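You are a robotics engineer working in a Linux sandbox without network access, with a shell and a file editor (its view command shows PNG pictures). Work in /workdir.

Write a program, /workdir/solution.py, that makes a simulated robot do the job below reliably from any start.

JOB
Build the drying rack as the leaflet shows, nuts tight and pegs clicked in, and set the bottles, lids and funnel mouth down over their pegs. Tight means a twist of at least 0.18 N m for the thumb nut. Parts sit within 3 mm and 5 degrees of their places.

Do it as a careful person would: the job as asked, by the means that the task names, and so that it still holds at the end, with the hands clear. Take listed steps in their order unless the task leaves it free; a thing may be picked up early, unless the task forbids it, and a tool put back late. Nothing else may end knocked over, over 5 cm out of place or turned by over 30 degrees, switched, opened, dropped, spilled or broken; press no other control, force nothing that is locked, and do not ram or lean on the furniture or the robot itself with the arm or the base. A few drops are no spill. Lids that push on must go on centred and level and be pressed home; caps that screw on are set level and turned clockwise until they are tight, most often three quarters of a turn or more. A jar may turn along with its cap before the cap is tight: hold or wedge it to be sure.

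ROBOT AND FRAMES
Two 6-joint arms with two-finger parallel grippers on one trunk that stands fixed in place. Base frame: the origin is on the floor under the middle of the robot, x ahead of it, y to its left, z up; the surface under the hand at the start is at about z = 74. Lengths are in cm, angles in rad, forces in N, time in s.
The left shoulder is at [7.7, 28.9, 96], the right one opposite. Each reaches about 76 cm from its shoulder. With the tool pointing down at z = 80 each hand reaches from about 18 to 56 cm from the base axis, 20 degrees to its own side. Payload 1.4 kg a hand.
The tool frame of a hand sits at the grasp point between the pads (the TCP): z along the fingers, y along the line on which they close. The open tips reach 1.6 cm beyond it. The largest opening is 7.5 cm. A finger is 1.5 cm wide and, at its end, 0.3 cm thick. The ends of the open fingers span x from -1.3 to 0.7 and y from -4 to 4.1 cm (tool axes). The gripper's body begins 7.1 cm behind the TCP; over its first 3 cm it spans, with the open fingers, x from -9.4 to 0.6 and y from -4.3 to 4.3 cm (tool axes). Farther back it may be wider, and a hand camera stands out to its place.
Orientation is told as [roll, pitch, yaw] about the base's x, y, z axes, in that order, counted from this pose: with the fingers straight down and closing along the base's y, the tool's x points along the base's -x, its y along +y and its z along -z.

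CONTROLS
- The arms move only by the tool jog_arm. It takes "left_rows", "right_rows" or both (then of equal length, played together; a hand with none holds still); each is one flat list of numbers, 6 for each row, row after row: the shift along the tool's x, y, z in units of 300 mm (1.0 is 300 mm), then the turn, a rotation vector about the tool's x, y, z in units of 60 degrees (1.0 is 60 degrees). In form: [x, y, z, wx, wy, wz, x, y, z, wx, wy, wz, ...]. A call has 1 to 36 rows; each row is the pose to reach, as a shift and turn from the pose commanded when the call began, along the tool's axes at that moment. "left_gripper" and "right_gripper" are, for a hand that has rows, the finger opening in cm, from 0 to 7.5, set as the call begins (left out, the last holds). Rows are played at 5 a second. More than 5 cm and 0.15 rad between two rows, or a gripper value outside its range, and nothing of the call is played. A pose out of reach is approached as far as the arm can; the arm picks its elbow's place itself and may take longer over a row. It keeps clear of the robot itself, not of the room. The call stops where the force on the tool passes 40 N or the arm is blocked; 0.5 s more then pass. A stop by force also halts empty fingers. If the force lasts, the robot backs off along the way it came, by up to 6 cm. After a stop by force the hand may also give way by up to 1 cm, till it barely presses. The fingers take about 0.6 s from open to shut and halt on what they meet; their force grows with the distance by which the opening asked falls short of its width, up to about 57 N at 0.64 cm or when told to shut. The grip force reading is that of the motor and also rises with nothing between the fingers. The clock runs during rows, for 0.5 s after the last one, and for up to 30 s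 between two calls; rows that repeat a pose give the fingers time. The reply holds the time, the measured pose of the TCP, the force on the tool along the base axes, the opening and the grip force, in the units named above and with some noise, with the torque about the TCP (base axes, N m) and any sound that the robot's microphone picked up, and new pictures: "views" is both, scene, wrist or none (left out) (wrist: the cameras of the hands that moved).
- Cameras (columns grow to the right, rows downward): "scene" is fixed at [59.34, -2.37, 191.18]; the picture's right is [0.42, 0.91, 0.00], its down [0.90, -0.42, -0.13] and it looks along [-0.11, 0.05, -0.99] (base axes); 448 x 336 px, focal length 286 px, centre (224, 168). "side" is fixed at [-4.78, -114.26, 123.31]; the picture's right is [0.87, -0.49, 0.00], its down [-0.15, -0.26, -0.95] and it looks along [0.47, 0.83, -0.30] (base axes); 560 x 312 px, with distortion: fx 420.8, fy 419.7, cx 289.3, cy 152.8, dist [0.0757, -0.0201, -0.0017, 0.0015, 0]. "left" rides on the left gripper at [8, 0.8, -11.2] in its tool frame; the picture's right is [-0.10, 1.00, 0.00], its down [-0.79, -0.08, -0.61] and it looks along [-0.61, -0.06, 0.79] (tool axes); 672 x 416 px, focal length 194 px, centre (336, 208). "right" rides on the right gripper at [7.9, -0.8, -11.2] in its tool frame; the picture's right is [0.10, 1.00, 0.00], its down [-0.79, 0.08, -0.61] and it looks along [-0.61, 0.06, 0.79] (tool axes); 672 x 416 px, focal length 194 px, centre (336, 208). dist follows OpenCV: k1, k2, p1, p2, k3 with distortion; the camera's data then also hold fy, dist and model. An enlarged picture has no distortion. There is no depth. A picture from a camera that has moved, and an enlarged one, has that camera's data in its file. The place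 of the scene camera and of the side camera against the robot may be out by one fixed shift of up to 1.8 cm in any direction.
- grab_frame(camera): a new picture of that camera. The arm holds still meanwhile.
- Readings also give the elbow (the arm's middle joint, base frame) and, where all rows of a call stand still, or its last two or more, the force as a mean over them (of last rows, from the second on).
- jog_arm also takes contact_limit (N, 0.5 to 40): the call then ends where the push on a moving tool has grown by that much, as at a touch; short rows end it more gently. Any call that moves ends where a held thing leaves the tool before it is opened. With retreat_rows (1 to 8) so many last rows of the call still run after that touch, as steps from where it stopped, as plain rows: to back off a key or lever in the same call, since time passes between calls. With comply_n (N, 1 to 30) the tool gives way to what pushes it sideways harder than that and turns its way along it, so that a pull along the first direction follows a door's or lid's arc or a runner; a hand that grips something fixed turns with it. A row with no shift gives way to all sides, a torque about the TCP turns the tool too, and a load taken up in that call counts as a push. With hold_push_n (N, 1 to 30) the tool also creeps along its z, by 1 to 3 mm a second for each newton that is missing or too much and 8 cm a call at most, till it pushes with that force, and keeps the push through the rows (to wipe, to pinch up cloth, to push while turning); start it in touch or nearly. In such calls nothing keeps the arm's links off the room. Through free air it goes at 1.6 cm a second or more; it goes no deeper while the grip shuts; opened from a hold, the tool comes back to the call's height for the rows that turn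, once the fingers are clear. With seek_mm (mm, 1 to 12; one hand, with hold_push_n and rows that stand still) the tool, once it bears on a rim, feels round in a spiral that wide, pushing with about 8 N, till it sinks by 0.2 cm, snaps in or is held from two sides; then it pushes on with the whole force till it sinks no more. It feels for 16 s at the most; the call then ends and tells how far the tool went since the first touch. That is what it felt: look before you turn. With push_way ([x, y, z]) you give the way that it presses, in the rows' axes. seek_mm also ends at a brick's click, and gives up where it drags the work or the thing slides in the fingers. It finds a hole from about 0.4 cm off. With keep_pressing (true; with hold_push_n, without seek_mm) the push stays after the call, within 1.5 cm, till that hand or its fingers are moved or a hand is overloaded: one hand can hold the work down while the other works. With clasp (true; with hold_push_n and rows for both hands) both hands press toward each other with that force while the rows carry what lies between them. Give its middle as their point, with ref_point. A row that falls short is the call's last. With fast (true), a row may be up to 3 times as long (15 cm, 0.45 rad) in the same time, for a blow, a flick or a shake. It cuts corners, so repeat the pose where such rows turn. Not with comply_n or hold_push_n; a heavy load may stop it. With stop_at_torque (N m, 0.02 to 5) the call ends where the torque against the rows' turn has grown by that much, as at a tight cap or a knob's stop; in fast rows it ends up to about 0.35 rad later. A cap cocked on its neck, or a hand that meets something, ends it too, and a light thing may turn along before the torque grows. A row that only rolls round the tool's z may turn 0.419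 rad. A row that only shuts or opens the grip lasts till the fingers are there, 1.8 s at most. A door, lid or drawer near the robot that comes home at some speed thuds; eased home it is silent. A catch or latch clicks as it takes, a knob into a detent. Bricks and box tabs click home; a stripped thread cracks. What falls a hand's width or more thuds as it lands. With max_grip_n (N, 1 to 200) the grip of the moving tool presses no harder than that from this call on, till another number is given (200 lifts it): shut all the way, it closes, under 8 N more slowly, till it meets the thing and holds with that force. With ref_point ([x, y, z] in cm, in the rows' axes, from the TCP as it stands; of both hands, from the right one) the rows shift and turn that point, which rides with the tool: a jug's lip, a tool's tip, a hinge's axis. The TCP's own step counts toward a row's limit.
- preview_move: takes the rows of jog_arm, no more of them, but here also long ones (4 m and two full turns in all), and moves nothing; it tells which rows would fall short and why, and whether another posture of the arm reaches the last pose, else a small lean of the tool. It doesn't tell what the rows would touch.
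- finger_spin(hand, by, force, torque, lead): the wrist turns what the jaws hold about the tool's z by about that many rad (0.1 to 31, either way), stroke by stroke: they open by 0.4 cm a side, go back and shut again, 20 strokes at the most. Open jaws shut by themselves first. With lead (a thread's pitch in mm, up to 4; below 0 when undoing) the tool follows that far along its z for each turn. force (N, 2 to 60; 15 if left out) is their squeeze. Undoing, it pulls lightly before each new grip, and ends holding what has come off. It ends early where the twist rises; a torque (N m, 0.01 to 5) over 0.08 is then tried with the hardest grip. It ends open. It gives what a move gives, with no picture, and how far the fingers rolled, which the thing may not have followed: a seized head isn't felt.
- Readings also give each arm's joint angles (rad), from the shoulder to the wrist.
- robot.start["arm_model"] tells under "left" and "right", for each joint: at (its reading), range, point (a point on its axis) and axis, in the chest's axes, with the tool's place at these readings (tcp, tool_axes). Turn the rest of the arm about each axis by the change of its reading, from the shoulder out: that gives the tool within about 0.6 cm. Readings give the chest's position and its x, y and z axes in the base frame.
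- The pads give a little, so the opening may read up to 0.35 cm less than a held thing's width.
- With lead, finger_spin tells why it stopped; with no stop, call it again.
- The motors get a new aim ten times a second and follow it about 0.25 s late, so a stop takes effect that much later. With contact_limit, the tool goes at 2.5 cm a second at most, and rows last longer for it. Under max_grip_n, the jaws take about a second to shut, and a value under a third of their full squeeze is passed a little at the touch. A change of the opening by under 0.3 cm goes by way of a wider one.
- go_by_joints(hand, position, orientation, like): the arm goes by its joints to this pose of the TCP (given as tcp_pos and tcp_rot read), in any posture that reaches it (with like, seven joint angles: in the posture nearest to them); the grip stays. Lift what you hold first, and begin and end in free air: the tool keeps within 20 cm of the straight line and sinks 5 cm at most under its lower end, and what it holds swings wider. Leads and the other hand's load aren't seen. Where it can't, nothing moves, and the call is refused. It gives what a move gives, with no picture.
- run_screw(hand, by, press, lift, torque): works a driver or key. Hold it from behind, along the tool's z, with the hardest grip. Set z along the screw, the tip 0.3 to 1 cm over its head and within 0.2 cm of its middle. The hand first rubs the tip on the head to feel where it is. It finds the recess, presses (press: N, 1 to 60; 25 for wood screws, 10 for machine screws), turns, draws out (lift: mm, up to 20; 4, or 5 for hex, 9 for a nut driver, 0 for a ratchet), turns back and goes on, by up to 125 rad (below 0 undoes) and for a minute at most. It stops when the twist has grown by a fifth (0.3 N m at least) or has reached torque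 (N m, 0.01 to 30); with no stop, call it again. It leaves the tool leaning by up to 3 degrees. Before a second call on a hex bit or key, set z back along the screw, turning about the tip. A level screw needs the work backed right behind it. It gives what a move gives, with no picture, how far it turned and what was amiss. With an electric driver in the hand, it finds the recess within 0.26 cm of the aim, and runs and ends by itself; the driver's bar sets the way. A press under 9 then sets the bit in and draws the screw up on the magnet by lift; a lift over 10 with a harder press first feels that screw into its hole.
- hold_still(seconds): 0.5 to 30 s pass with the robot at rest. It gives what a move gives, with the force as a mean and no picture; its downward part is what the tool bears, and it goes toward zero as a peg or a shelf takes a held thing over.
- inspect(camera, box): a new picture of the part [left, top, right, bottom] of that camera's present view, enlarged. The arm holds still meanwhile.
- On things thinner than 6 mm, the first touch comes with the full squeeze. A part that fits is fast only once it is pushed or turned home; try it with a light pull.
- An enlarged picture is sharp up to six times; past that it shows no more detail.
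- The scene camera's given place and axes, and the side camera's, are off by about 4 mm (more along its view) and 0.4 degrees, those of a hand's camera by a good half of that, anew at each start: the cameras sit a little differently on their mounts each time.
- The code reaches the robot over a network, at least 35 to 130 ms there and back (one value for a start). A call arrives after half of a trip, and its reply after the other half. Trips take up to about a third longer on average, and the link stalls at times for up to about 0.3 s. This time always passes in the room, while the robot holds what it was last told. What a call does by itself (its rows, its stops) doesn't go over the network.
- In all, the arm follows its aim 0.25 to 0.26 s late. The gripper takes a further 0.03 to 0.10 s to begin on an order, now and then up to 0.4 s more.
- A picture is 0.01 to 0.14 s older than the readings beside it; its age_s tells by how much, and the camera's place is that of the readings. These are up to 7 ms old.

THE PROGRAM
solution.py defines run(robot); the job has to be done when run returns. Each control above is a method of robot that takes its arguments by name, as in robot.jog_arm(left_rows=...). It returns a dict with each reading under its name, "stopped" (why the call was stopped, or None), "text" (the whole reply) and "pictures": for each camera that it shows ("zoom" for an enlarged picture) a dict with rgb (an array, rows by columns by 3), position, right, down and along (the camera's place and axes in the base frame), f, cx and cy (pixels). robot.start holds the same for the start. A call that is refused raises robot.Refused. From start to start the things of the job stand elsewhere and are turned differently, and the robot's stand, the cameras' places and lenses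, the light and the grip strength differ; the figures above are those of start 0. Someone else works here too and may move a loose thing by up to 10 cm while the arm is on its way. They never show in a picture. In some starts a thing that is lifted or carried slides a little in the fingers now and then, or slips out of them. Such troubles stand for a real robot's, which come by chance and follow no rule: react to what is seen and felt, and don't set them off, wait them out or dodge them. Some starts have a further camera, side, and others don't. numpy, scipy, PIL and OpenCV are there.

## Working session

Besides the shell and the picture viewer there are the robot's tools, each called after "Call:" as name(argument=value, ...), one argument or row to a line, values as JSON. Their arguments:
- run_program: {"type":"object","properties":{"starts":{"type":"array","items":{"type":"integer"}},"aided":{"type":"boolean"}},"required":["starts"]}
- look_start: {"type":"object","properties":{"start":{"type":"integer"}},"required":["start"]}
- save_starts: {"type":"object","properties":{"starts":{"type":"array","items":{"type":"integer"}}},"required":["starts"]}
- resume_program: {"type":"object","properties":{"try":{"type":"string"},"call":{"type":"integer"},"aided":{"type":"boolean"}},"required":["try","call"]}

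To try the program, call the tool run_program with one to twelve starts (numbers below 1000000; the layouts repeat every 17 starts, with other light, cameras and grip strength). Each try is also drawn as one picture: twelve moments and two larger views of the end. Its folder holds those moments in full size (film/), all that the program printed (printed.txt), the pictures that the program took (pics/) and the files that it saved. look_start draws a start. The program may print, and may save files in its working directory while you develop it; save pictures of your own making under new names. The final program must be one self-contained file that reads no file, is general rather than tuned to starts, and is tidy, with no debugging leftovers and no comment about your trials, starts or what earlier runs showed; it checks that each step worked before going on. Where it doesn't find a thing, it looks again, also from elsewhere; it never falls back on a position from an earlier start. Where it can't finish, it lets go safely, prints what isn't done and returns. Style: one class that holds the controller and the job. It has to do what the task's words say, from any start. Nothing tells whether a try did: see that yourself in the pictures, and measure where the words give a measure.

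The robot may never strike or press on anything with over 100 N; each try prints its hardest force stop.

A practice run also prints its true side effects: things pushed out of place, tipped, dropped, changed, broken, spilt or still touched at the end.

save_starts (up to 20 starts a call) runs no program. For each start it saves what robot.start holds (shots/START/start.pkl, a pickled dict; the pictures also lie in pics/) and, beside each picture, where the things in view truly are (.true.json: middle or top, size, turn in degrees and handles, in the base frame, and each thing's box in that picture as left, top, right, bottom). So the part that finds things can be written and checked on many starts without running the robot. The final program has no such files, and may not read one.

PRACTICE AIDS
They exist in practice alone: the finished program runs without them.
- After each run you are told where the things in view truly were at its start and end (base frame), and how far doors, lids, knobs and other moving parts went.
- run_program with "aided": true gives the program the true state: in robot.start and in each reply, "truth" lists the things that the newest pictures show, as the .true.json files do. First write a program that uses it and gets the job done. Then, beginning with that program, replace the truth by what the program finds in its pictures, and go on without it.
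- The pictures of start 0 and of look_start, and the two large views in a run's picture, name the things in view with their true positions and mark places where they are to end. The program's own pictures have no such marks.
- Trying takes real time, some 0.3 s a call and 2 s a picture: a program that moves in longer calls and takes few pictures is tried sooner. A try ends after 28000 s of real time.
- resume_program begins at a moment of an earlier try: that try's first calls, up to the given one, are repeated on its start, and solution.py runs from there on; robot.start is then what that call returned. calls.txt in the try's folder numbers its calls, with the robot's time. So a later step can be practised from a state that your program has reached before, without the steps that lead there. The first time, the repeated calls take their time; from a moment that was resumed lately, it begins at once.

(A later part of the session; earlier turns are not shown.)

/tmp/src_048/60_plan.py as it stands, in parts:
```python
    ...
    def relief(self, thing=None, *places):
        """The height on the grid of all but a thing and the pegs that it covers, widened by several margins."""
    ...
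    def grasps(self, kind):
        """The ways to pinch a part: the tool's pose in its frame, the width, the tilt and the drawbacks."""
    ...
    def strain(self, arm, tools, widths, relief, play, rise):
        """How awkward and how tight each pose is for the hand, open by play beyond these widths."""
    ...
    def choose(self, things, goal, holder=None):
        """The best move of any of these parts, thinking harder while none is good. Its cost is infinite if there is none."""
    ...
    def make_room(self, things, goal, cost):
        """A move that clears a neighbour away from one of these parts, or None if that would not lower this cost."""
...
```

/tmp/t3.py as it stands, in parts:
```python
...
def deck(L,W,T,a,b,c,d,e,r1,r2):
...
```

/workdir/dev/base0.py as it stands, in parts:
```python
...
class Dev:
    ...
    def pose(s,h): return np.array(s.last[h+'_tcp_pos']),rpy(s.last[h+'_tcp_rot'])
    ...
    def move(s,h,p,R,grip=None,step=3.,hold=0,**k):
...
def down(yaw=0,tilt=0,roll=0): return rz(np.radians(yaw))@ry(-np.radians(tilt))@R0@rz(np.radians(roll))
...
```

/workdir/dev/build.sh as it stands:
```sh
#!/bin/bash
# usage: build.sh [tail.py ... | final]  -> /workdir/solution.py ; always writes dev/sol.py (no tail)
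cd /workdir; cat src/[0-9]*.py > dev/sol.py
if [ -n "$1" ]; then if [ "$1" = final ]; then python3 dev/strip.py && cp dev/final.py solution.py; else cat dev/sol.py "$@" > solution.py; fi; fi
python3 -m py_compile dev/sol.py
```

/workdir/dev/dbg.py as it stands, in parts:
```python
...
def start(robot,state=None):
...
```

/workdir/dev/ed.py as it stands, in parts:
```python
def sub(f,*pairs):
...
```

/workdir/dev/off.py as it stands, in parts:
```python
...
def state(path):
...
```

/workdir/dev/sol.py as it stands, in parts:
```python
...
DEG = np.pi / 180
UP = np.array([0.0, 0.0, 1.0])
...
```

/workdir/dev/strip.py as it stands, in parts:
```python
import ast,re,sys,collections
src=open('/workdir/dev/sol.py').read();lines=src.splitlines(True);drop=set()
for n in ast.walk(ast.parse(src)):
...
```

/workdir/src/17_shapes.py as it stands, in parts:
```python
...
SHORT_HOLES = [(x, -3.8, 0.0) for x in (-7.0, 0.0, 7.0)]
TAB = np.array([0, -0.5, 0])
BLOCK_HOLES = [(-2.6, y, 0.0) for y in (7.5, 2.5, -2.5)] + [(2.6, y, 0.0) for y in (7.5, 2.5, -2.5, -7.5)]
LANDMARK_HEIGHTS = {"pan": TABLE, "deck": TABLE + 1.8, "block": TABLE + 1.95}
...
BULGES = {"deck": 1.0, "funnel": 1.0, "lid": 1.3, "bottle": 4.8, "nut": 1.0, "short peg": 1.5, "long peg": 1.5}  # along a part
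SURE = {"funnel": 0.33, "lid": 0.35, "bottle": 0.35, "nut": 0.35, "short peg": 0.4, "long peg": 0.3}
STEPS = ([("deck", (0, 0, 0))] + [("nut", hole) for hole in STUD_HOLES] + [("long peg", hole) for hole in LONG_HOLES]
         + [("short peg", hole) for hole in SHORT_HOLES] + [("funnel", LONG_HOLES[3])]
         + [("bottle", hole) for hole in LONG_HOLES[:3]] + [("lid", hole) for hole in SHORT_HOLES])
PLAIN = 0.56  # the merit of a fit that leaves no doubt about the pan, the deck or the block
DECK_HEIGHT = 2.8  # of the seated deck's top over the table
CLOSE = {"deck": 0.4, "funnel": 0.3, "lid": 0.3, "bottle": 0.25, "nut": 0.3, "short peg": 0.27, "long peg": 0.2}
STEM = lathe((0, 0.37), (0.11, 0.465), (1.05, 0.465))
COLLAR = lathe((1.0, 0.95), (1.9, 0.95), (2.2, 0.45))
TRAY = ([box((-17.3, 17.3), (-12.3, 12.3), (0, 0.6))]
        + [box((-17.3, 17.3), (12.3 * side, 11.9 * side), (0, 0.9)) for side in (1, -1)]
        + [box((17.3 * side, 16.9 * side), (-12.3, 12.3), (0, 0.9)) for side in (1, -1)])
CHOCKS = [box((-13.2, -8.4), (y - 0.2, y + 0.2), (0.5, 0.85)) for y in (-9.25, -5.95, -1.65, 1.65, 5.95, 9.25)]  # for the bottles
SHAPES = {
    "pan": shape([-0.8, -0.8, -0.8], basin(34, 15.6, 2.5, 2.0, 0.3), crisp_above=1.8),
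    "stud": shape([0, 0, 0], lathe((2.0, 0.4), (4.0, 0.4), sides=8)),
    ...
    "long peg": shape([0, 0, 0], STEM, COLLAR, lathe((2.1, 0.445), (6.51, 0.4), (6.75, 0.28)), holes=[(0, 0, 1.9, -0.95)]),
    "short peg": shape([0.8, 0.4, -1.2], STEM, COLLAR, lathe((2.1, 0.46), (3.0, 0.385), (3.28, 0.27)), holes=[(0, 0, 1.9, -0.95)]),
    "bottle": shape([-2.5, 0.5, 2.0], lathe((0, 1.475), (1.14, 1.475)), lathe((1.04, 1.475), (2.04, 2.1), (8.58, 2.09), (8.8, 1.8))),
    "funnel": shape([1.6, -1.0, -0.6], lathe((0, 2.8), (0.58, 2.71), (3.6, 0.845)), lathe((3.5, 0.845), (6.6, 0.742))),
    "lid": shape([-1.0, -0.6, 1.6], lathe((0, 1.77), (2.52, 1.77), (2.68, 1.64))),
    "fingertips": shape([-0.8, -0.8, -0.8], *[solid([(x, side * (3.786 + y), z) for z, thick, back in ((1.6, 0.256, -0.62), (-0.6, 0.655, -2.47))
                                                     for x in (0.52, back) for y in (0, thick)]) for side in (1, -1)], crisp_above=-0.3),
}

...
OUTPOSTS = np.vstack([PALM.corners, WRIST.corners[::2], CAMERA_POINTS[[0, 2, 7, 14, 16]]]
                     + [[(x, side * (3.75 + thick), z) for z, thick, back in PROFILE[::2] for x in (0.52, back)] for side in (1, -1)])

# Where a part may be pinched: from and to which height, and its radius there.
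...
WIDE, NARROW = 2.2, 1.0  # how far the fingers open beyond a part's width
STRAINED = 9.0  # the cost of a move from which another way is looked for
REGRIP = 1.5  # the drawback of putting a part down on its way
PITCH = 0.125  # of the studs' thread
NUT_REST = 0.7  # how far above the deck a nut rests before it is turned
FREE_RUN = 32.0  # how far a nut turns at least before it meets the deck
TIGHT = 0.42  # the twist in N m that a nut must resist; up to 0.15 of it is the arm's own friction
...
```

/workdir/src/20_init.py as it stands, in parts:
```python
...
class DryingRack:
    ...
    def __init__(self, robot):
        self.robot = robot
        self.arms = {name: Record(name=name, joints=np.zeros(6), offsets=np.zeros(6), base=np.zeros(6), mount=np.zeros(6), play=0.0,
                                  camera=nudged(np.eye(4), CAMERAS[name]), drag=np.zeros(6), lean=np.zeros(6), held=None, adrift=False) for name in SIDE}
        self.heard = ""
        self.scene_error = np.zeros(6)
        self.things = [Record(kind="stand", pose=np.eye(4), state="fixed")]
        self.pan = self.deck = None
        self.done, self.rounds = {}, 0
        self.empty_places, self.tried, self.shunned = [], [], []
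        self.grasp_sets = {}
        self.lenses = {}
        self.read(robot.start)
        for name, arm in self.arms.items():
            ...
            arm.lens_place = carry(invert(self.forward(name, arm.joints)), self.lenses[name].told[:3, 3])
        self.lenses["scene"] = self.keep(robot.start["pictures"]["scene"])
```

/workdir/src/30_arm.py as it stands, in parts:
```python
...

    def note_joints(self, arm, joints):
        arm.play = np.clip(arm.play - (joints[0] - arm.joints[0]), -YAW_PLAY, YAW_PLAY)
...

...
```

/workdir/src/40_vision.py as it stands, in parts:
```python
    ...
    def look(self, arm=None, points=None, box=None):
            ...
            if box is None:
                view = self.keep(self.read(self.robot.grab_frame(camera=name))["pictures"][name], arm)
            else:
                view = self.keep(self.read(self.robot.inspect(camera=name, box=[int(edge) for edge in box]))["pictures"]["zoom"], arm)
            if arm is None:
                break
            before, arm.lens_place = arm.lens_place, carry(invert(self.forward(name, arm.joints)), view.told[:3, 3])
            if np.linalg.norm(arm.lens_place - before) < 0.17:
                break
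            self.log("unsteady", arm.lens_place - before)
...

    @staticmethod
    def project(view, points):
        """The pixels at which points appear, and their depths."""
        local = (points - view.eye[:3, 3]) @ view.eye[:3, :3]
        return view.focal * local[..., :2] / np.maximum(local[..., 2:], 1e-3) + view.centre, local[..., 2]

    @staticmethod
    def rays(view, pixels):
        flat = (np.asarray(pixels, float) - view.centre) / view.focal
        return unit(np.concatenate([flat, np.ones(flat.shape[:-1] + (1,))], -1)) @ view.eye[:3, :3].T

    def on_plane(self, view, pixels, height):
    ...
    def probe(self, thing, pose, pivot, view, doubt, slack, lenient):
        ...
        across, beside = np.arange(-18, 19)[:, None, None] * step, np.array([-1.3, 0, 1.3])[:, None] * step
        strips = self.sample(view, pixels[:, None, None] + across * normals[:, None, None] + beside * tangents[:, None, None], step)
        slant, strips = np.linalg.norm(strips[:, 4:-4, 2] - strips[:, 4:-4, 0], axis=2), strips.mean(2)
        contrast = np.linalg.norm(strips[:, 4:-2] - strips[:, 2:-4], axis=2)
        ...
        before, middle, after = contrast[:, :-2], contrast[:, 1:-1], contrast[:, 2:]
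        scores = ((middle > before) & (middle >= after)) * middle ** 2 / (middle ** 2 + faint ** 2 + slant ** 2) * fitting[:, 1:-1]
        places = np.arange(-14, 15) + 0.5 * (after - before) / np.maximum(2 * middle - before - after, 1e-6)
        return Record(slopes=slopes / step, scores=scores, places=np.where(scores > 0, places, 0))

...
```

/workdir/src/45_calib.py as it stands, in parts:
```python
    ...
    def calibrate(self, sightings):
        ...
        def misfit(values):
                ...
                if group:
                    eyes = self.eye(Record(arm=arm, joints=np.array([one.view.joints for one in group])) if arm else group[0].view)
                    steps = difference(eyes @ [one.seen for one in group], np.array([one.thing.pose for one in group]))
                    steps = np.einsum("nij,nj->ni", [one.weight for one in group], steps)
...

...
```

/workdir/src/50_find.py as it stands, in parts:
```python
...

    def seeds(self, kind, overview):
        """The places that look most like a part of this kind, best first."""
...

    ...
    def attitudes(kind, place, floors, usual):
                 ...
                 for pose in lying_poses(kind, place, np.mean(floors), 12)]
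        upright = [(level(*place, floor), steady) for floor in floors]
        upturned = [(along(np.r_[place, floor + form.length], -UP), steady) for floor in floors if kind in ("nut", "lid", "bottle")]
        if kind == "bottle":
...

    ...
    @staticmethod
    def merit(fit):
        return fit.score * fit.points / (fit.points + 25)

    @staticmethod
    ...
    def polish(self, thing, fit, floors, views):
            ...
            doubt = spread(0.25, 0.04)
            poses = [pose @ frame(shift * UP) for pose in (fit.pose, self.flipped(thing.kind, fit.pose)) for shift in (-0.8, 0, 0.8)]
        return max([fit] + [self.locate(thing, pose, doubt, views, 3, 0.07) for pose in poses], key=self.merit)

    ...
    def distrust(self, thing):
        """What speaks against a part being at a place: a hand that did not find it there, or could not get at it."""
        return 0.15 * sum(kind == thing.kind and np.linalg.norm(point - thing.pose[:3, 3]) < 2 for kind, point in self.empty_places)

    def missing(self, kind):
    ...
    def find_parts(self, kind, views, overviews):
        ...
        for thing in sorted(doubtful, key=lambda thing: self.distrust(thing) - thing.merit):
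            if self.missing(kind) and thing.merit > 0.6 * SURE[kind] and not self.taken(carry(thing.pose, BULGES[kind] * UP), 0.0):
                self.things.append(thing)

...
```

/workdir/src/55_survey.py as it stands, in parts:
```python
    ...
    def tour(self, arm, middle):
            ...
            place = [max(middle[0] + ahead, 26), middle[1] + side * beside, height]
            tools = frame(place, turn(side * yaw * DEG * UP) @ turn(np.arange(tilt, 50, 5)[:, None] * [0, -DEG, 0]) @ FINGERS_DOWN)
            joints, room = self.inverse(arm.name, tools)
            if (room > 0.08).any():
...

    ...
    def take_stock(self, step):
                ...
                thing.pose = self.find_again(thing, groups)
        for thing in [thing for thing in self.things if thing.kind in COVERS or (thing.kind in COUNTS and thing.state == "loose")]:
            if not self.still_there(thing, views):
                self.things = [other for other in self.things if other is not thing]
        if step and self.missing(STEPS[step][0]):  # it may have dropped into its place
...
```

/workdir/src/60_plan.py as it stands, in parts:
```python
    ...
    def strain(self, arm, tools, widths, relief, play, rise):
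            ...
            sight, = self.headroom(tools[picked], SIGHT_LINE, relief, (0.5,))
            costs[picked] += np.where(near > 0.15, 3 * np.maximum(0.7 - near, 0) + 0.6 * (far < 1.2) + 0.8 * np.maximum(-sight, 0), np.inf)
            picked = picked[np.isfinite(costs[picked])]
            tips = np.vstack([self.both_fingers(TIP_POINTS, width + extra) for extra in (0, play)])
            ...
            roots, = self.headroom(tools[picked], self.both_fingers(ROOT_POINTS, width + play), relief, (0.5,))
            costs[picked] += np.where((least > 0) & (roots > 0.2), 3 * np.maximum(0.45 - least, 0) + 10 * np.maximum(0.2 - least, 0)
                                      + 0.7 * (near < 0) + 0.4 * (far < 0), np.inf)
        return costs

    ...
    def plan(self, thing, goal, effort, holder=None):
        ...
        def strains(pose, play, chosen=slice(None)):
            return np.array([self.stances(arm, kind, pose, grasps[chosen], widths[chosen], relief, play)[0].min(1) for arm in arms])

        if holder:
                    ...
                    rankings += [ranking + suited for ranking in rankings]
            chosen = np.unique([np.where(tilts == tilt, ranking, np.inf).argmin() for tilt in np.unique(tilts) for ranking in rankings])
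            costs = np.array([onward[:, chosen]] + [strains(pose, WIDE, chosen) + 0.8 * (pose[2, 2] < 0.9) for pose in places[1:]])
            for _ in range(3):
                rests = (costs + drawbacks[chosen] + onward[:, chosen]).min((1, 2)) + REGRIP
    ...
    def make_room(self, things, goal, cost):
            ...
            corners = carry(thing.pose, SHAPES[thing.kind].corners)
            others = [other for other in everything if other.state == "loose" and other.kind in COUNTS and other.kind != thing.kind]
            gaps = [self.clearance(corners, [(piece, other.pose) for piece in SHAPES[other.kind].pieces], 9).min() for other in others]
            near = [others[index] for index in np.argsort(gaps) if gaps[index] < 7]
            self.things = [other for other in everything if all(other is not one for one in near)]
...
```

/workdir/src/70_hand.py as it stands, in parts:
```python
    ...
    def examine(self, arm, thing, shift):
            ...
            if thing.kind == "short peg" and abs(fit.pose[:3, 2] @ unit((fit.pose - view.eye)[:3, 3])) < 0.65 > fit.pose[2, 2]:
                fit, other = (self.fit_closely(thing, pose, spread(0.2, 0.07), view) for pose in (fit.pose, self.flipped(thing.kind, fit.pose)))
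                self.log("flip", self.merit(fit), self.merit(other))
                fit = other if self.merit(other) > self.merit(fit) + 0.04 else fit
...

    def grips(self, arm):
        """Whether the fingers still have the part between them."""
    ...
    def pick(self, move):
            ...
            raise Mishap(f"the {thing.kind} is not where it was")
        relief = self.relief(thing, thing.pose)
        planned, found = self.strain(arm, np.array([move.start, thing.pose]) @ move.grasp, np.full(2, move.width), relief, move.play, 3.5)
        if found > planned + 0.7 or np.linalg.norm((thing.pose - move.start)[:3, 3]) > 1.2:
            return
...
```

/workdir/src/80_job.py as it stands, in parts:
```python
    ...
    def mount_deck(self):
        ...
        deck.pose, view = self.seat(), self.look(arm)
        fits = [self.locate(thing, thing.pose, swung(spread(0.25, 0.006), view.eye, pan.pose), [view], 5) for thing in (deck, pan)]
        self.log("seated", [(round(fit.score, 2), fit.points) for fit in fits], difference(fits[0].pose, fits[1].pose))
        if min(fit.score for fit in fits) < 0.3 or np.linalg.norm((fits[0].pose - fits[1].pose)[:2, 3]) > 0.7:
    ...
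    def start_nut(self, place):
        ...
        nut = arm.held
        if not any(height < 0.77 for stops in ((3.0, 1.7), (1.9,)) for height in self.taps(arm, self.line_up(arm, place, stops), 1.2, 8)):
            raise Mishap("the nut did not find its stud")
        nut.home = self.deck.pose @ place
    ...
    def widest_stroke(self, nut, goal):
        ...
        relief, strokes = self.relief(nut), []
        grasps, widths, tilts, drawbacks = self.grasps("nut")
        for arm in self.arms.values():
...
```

```bash
cd /workdir; cat > /tmp/e4.py <<'EOF'
import sys; sys.path.insert(0,'/workdir/dev')
from ed import sub
sub('src/17_shapes.py','(3.28, 0.27)), holes=','(3.28, 0.27)),\n                       holes=',
'lathe((0, 1.475), (1.14, 1.475)), lathe(','lathe((0, 1.475), (1.14, 1.475)),\n                    lathe(',
'''    "fingertips": shape([-0.8, -0.8, -0.8], *[solid([(x, side * (3.786 + y), z) for z, thick, back in ((1.6, 0.256, -0.62), (-0.6, 0.655, -2.47))
                                                     for x in (0.52, back) for y in (0, thick)]) for side in (1, -1)], crisp_above=-0.3),
''','''    "fingertips": shape([-0.8, -0.8, -0.8], *OPEN_TIPS, crisp_above=-0.3),
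''','''SHAPES = {
''','''OPEN_TIPS = [solid([(x, side * (3.786 + y), z) for z, thick, back in ((1.6, 0.256, -0.62), (-0.6, 0.655, -2.47))
                    for x in (0.52, back) for y in (0, thick)]) for side in (1, -1)]
SHAPES = {
''','for x in (0.52, back)] for side in (1, -1)])','for x in (0.52, back)]\n                        for side in (1, -1)])',
'''SURE = {"funnel": 0.33, "lid": 0.35, "bottle": 0.35, "nut": 0.35, "short peg": 0.4, "long peg": 0.3}
''','',
'''PLAIN = 0.56  # the merit of a fit that leaves no doubt about the pan, the deck or the block
DECK_HEIGHT = 2.8  # of the seated deck's top over the table
CLOSE = {"deck": 0.4, "funnel": 0.3, "lid": 0.3, "bottle": 0.25, "nut": 0.3, "short peg": 0.27, "long peg": 0.2}
''','''DECK_HEIGHT = 2.8  # of the seated deck's top over the table

# The merit that a fit must have: of the pan, the deck or the block, of a part seen from afar, and of one seen from close by.
PLAIN = 0.56
SURE = {"funnel": 0.33, "lid": 0.35, "bottle": 0.35, "nut": 0.35, "short peg": 0.4, "long peg": 0.3}
CLOSE = {"deck": 0.4, "funnel": 0.3, "lid": 0.3, "bottle": 0.25, "nut": 0.3, "short peg": 0.27, "long peg": 0.2}

# The things' shapes, each made of convex pieces.
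''','TAB = np.array([0, -0.5, 0])\n','TAB = np.array([0, -0.5, 0])  # by which the deck is carried\n',
'''STRAINED = 9.0''','''STRAINED = 9.0''','''REGRIP = 1.5  # the drawback of putting a part down on its way
''','''REGRIP = 1.5  # the drawback of putting a part down on its way

# Screwing, pressing and setting down.
''')
sub('src/20_init.py','''        self.arms = {name: Record(name=name, joints=np.zeros(6), offsets=np.zeros(6), base=np.zeros(6), mount=np.zeros(6), play=0.0,
                                  camera=nudged(np.eye(4), CAMERAS[name]), drag=np.zeros(6), lean=np.zeros(6), held=None, adrift=False) for name in SIDE}
        self.heard = ""
        self.scene_error = np.zeros(6)
        self.things = [Record(kind="stand", pose=np.eye(4), state="fixed")]
        self.pan = self.deck = None
        self.done, self.rounds = {}, 0
        self.empty_places, self.tried, self.shunned = [], [], []
        self.grasp_sets = {}
        self.lenses = {}
''','''        self.arms = {name: self.new_arm(name) for name in SIDE}
        self.heard = ""  # the sounds of the present step
        self.scene_error = np.zeros(6)
        self.things = [Record(kind="stand", pose=np.eye(4), state="fixed")]  # a state is fixed, loose, started or placed
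        self.pan = self.deck = None
        self.done = {}  # the part that each finished step put in
        self.rounds = 0  # how often the table was looked over
        self.empty_places, self.tried, self.shunned = [], [], []
        self.grasp_sets, self.lenses = {}, {}
''','''        self.lenses["scene"] = self.keep(robot.start["pictures"]["scene"])
''','''        self.lenses["scene"] = self.keep(robot.start["pictures"]["scene"])

    @staticmethod
    def new_arm(name):
        """What is known of an arm before it is calibrated."""
        return Record(
            name=name, joints=np.zeros(6), held=None, camera=nudged(np.eye(4), CAMERAS[name]),
            offsets=np.zeros(6), base=np.zeros(6), mount=np.zeros(6),  # the errors of its joints, its foot and its camera
            play=0.0,  # where the first joint stands in its backlash
            drag=np.zeros(6), lean=np.zeros(6),  # each joint's learnt friction, and the way in which its command leads it
            adrift=False)  # whether a stop has left the commanded pose unknown
''')
sub('src/30_arm.py','    def note_joints(self, arm, joints):','    @staticmethod\n    def note_joints(arm, joints):')
sub('src/40_vision.py','''                view = self.keep(self.read(self.robot.grab_frame(camera=name))["pictures"][name], arm)
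            else:
                view = self.keep(self.read(self.robot.inspect(camera=name, box=[int(edge) for edge in box]))["pictures"]["zoom"], arm)
''','''                picture = self.read(self.robot.grab_frame(camera=name))["pictures"][name]
            else:
                picture = self.read(self.robot.inspect(camera=name, box=[int(edge) for edge in box]))["pictures"]["zoom"]
            view = self.keep(picture, arm)
''','''            if np.linalg.norm(arm.lens_place - before) < 0.17:
''','''            if np.linalg.norm(arm.lens_place - before) < 0.17:  # else the hand still sways
''','''        strips = self.sample(view, pixels[:, None, None] + across * normals[:, None, None] + beside * tangents[:, None, None], step)
''','''        spots = pixels[:, None, None] + across * normals[:, None, None] + beside * tangents[:, None, None]
        strips = self.sample(view, spots, step)
''','''        scores = ((middle > before) & (middle >= after)) * middle ** 2 / (middle ** 2 + faint ** 2 + slant ** 2) * fitting[:, 1:-1]
''','''        crests = (middle > before) & (middle >= after)
        scores = crests * middle ** 2 / (middle ** 2 + faint ** 2 + slant ** 2) * fitting[:, 1:-1]
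''','''    @staticmethod
    def rays(view, pixels):
        flat = (np.asarray(pixels, float) - view.centre) / view.focal
        return unit(np.concatenate([flat, np.ones(flat.shape[:-1] + (1,))], -1)) @ view.eye[:3, :3].T

    def on_plane(self, view, pixels, height):
        """Where the rays through pixels come to a height."""
        rays, origin = self.rays(view, pixels), view.eye[:3, 3]
        return origin + rays * ((height - origin[2]) / np.minimum(rays[..., 2:], -1e-3))

''','')
sub('src/45_calib.py','''                    eyes = self.eye(Record(arm=arm, joints=np.array([one.view.joints for one in group])) if arm else group[0].view)
                    steps = difference(eyes @ [''','''                    views = Record(arm=arm, joints=np.array([one.view.joints for one in group])) if arm else group[0].view
                    steps = difference(self.eye(views) @ [''')
sub('src/50_find.py','    def seeds(self, kind, overview):','    @staticmethod\n    def seeds(kind, overview):',
'steady) for floor in floors if kind in','steady) for floor in floors\n                    if kind in',
'self.flipped(thing.kind, fit.pose)) for shift in','self.flipped(thing.kind, fit.pose))\n                     for shift in',
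'< 2 for kind, point in self.empty_places)','< 2\n                          for kind, point in self.empty_places)',
'''                if self.missing(kind) and (top > TABLE + 1.5) == (len(floors) == 1) and top < TABLE + 3.2 \\
                        and not self.taken(np.r_[place, floors[0] + 1.3], 0.2):
''','''                suited = (top > TABLE + 1.5) == (len(floors) == 1) and top < TABLE + 3.2
                if self.missing(kind) and suited and not self.taken(np.r_[place, floors[0] + 1.3], 0.2):
''',
'''            if self.missing(kind) and thing.merit > 0.6 * SURE[kind] and not self.taken(carry(thing.pose, BULGES[kind] * UP), 0.0):
''','''            free = not self.taken(carry(thing.pose, BULGES[kind] * UP), 0.0)
            if self.missing(kind) and thing.merit > 0.6 * SURE[kind] and free:
''','''    def merit(fit):
''','''    def merit(fit):
        """A fit's score, marked down where little of the thing is in sight."""
''')
sub('src/55_survey.py','''            tools = frame(place, turn(side * yaw * DEG * UP) @ turn(np.arange(tilt, 50, 5)[:, None] * [0, -DEG, 0]) @ FINGERS_DOWN)
''','''            tilts = turn(np.arange(tilt, 50, 5)[:, None] * [0, -DEG, 0])
            tools = frame(place, turn(side * yaw * DEG * UP) @ tilts @ FINGERS_DOWN)
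''','''        for thing in [thing for thing in self.things if thing.kind in COVERS or (thing.kind in COUNTS and thing.state == "loose")]:
            if not self.still_there(thing, views):
''','''        for thing in list(self.things):
            movable = thing.kind in COVERS or (thing.kind in COUNTS and thing.state == "loose")
            if movable and not self.still_there(thing, views):
''')
sub('src/60_plan.py','''            costs[picked] += np.where(near > 0.15, 3 * np.maximum(0.7 - near, 0) + 0.6 * (far < 1.2) + 0.8 * np.maximum(-sight, 0), np.inf)
''','''            tightness = 3 * np.maximum(0.7 - near, 0) + 0.6 * (far < 1.2) + 0.8 * np.maximum(-sight, 0)
            costs[picked] += np.where(near > 0.15, tightness, np.inf)
''','''            costs[picked] += np.where((least > 0) & (roots > 0.2), 3 * np.maximum(0.45 - least, 0) + 10 * np.maximum(0.2 - least, 0)
                                      + 0.7 * (near < 0) + 0.4 * (far < 0), np.inf)
''','''            tightness = 3 * np.maximum(0.45 - least, 0) + 10 * np.maximum(0.2 - least, 0) + 0.7 * (near < 0) + 0.4 * (far < 0)
            costs[picked] += np.where((least > 0) & (roots > 0.2), tightness, np.inf)
''','relief, play)[0].min(1) for arm in arms])','relief, play)[0].min(1)\n                             for arm in arms])',
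'.argmin() for tilt in np.unique(tilts) for ranking','.argmin()\n                                for tilt in np.unique(tilts) for ranking',
'np.array([onward[:, chosen]] + [strains','np.array([onward[:, chosen]]\n                             + [strains',
'''            others = [other for other in everything if other.state == "loose" and other.kind in COUNTS and other.kind != thing.kind]
            gaps = [self.clearance(corners, [(piece, other.pose) for piece in SHAPES[other.kind].pieces], 9).min() for other in others]
''','''            others = [other for other in everything if other.state == "loose" and other.kind in COUNTS.keys() - {thing.kind}]
            gaps = [self.clearance(corners, [(piece, other.pose) for piece in SHAPES[other.kind].pieces], 9).min()
                    for other in others]
''')
sub('src/70_hand.py','''                fit, other = (self.fit_closely(thing, pose, spread(0.2, 0.07), view) for pose in (fit.pose, self.flipped(thing.kind, fit.pose)))
''','''                ways = fit.pose, self.flipped(thing.kind, fit.pose)
                fit, other = (self.fit_closely(thing, pose, spread(0.2, 0.07), view) for pose in ways)
''','''        relief = self.relief(thing, thing.pose)
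        planned, found = self.strain(arm, np.array([move.start, thing.pose]) @ move.grasp, np.full(2, move.width), relief, move.play, 3.5)
''','''        relief, tools = self.relief(thing, thing.pose), np.array([move.start, thing.pose]) @ move.grasp
        planned, found = self.strain(arm, tools, np.full(2, move.width), relief, move.play, 3.5)
''','    def grips(self, arm):','    @staticmethod\n    def grips(arm):')
sub('src/80_job.py','''        fits = [self.locate(thing, thing.pose, swung(spread(0.25, 0.006), view.eye, pan.pose), [view], 5) for thing in (deck, pan)]
''','''        doubt = swung(spread(0.25, 0.006), view.eye, pan.pose)
        fits = [self.locate(thing, thing.pose, doubt, [view], 5) for thing in (deck, pan)]
''','''        if not any(height < 0.77 for stops in ((3.0, 1.7), (1.9,)) for height in self.taps(arm, self.line_up(arm, place, stops), 1.2, 8)):
''','''        goals = (self.line_up(arm, place, heights) for heights in ((3.0, 1.7), (1.9,)))
        if not any(height < 0.77 for goal in goals for height in self.taps(arm, goal, 1.2, 8)):
''','grasps, widths, tilts, drawbacks = self.grasps("nut")','grasps, widths, _, drawbacks = self.grasps("nut")')
EOF
python3 /tmp/e4.py; dev/build.sh; python3 dev/strip.py; awk 'length>130{print FILENAME":"FNR": "$0}' src/*.py | grep -v "self.log"; cat > dev/x33.py <<'EOF'
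from off import *
import time
s,V=survey('048_start48');t=time.time()
s.things=[x for x in s.things if x.kind not in COUNTS]
s.find_all_parts(V);print(time.time()-t)
for x in s.things:
    if x.kind in COUNTS: print(x.kind,x.pose[:3,3],x.pose[:3,2],round(x.merit,2))
s=state('048_start48/state_3.pkl')
m=s.choose([x for x in s.things if x.kind=='long peg' and x.state=='loose'],s.deck.pose@s.place(4));print(m.cost)
print(s.make_room([x for x in s.things if x.kind=='long peg' and x.state=='loose'],s.deck.pose@s.place(4),9))
EOF
dev/py x33.py | cut -c1-120 | head -22
```

```text
unread fields {'places', 'slopes', 'scores'}
1881 lines; over 130: 0 max 130
49.4141891002655
funnel [69.25 24.08 73.98] [-0.02  0.    1.  ] 0.5
lid [40.65 45.05 74.06] [-0.01 -0.01  1.  ] 0.5
lid [30.42 47.52 74.03] [ 0.   -0.02  1.  ] 0.51
lid [27.34 38.45 74.69] [0.01 0.01 1.  ] 0.44
bottle [ 34.27 -35.62  76.72] [-1.    0.   -0.01] 0.38
bottle [ 34.25 -43.23  76.75] [-1.    0.   -0.01] 0.46
bottle [ 34.28 -27.95  76.74] [-1. -0.  0.] 0.49
nut [ 60.17 -44.9   73.87] [ 0.   -0.01  1.  ] 0.48
nut [ 37.42 -55.96  73.97] [ 0.01 -0.02  1.  ] 0.54
short peg [ 25.67 -21.95  74.16] [-0.  0.  1.] 0.47
short peg [28.43  5.86 74.11] [-0.    0.01  1.  ] 0.41
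short peg [ 30.56 -12.41  74.11] [ 0.   -0.01  1.  ] 0.44
long peg [ 56.74 -10.78  74.23] [ 0. -0.  1.] 0.31
long peg [24.21 -1.51 74.18] [-0.    0.01  1.  ] 0.4
long peg [ 61.41 -36.11  74.1 ] [-0.02  0.01  1.  ] 0.29
long peg [ 41.98 -48.81  74.02] [0. 0. 1.] 0.28
0.43397736686634336
None
```

```bash
cd /workdir && dev/build.sh dev/dbg.py && wc -l solution.py
```

```text
1976 solution.py
ctx 8: invert=np.linalg.inv fixed rack drift; fit_closely
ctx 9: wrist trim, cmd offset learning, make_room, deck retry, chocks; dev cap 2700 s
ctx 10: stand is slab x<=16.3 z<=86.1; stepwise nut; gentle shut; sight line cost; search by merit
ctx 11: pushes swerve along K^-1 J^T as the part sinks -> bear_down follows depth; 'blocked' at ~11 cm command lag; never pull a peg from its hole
```

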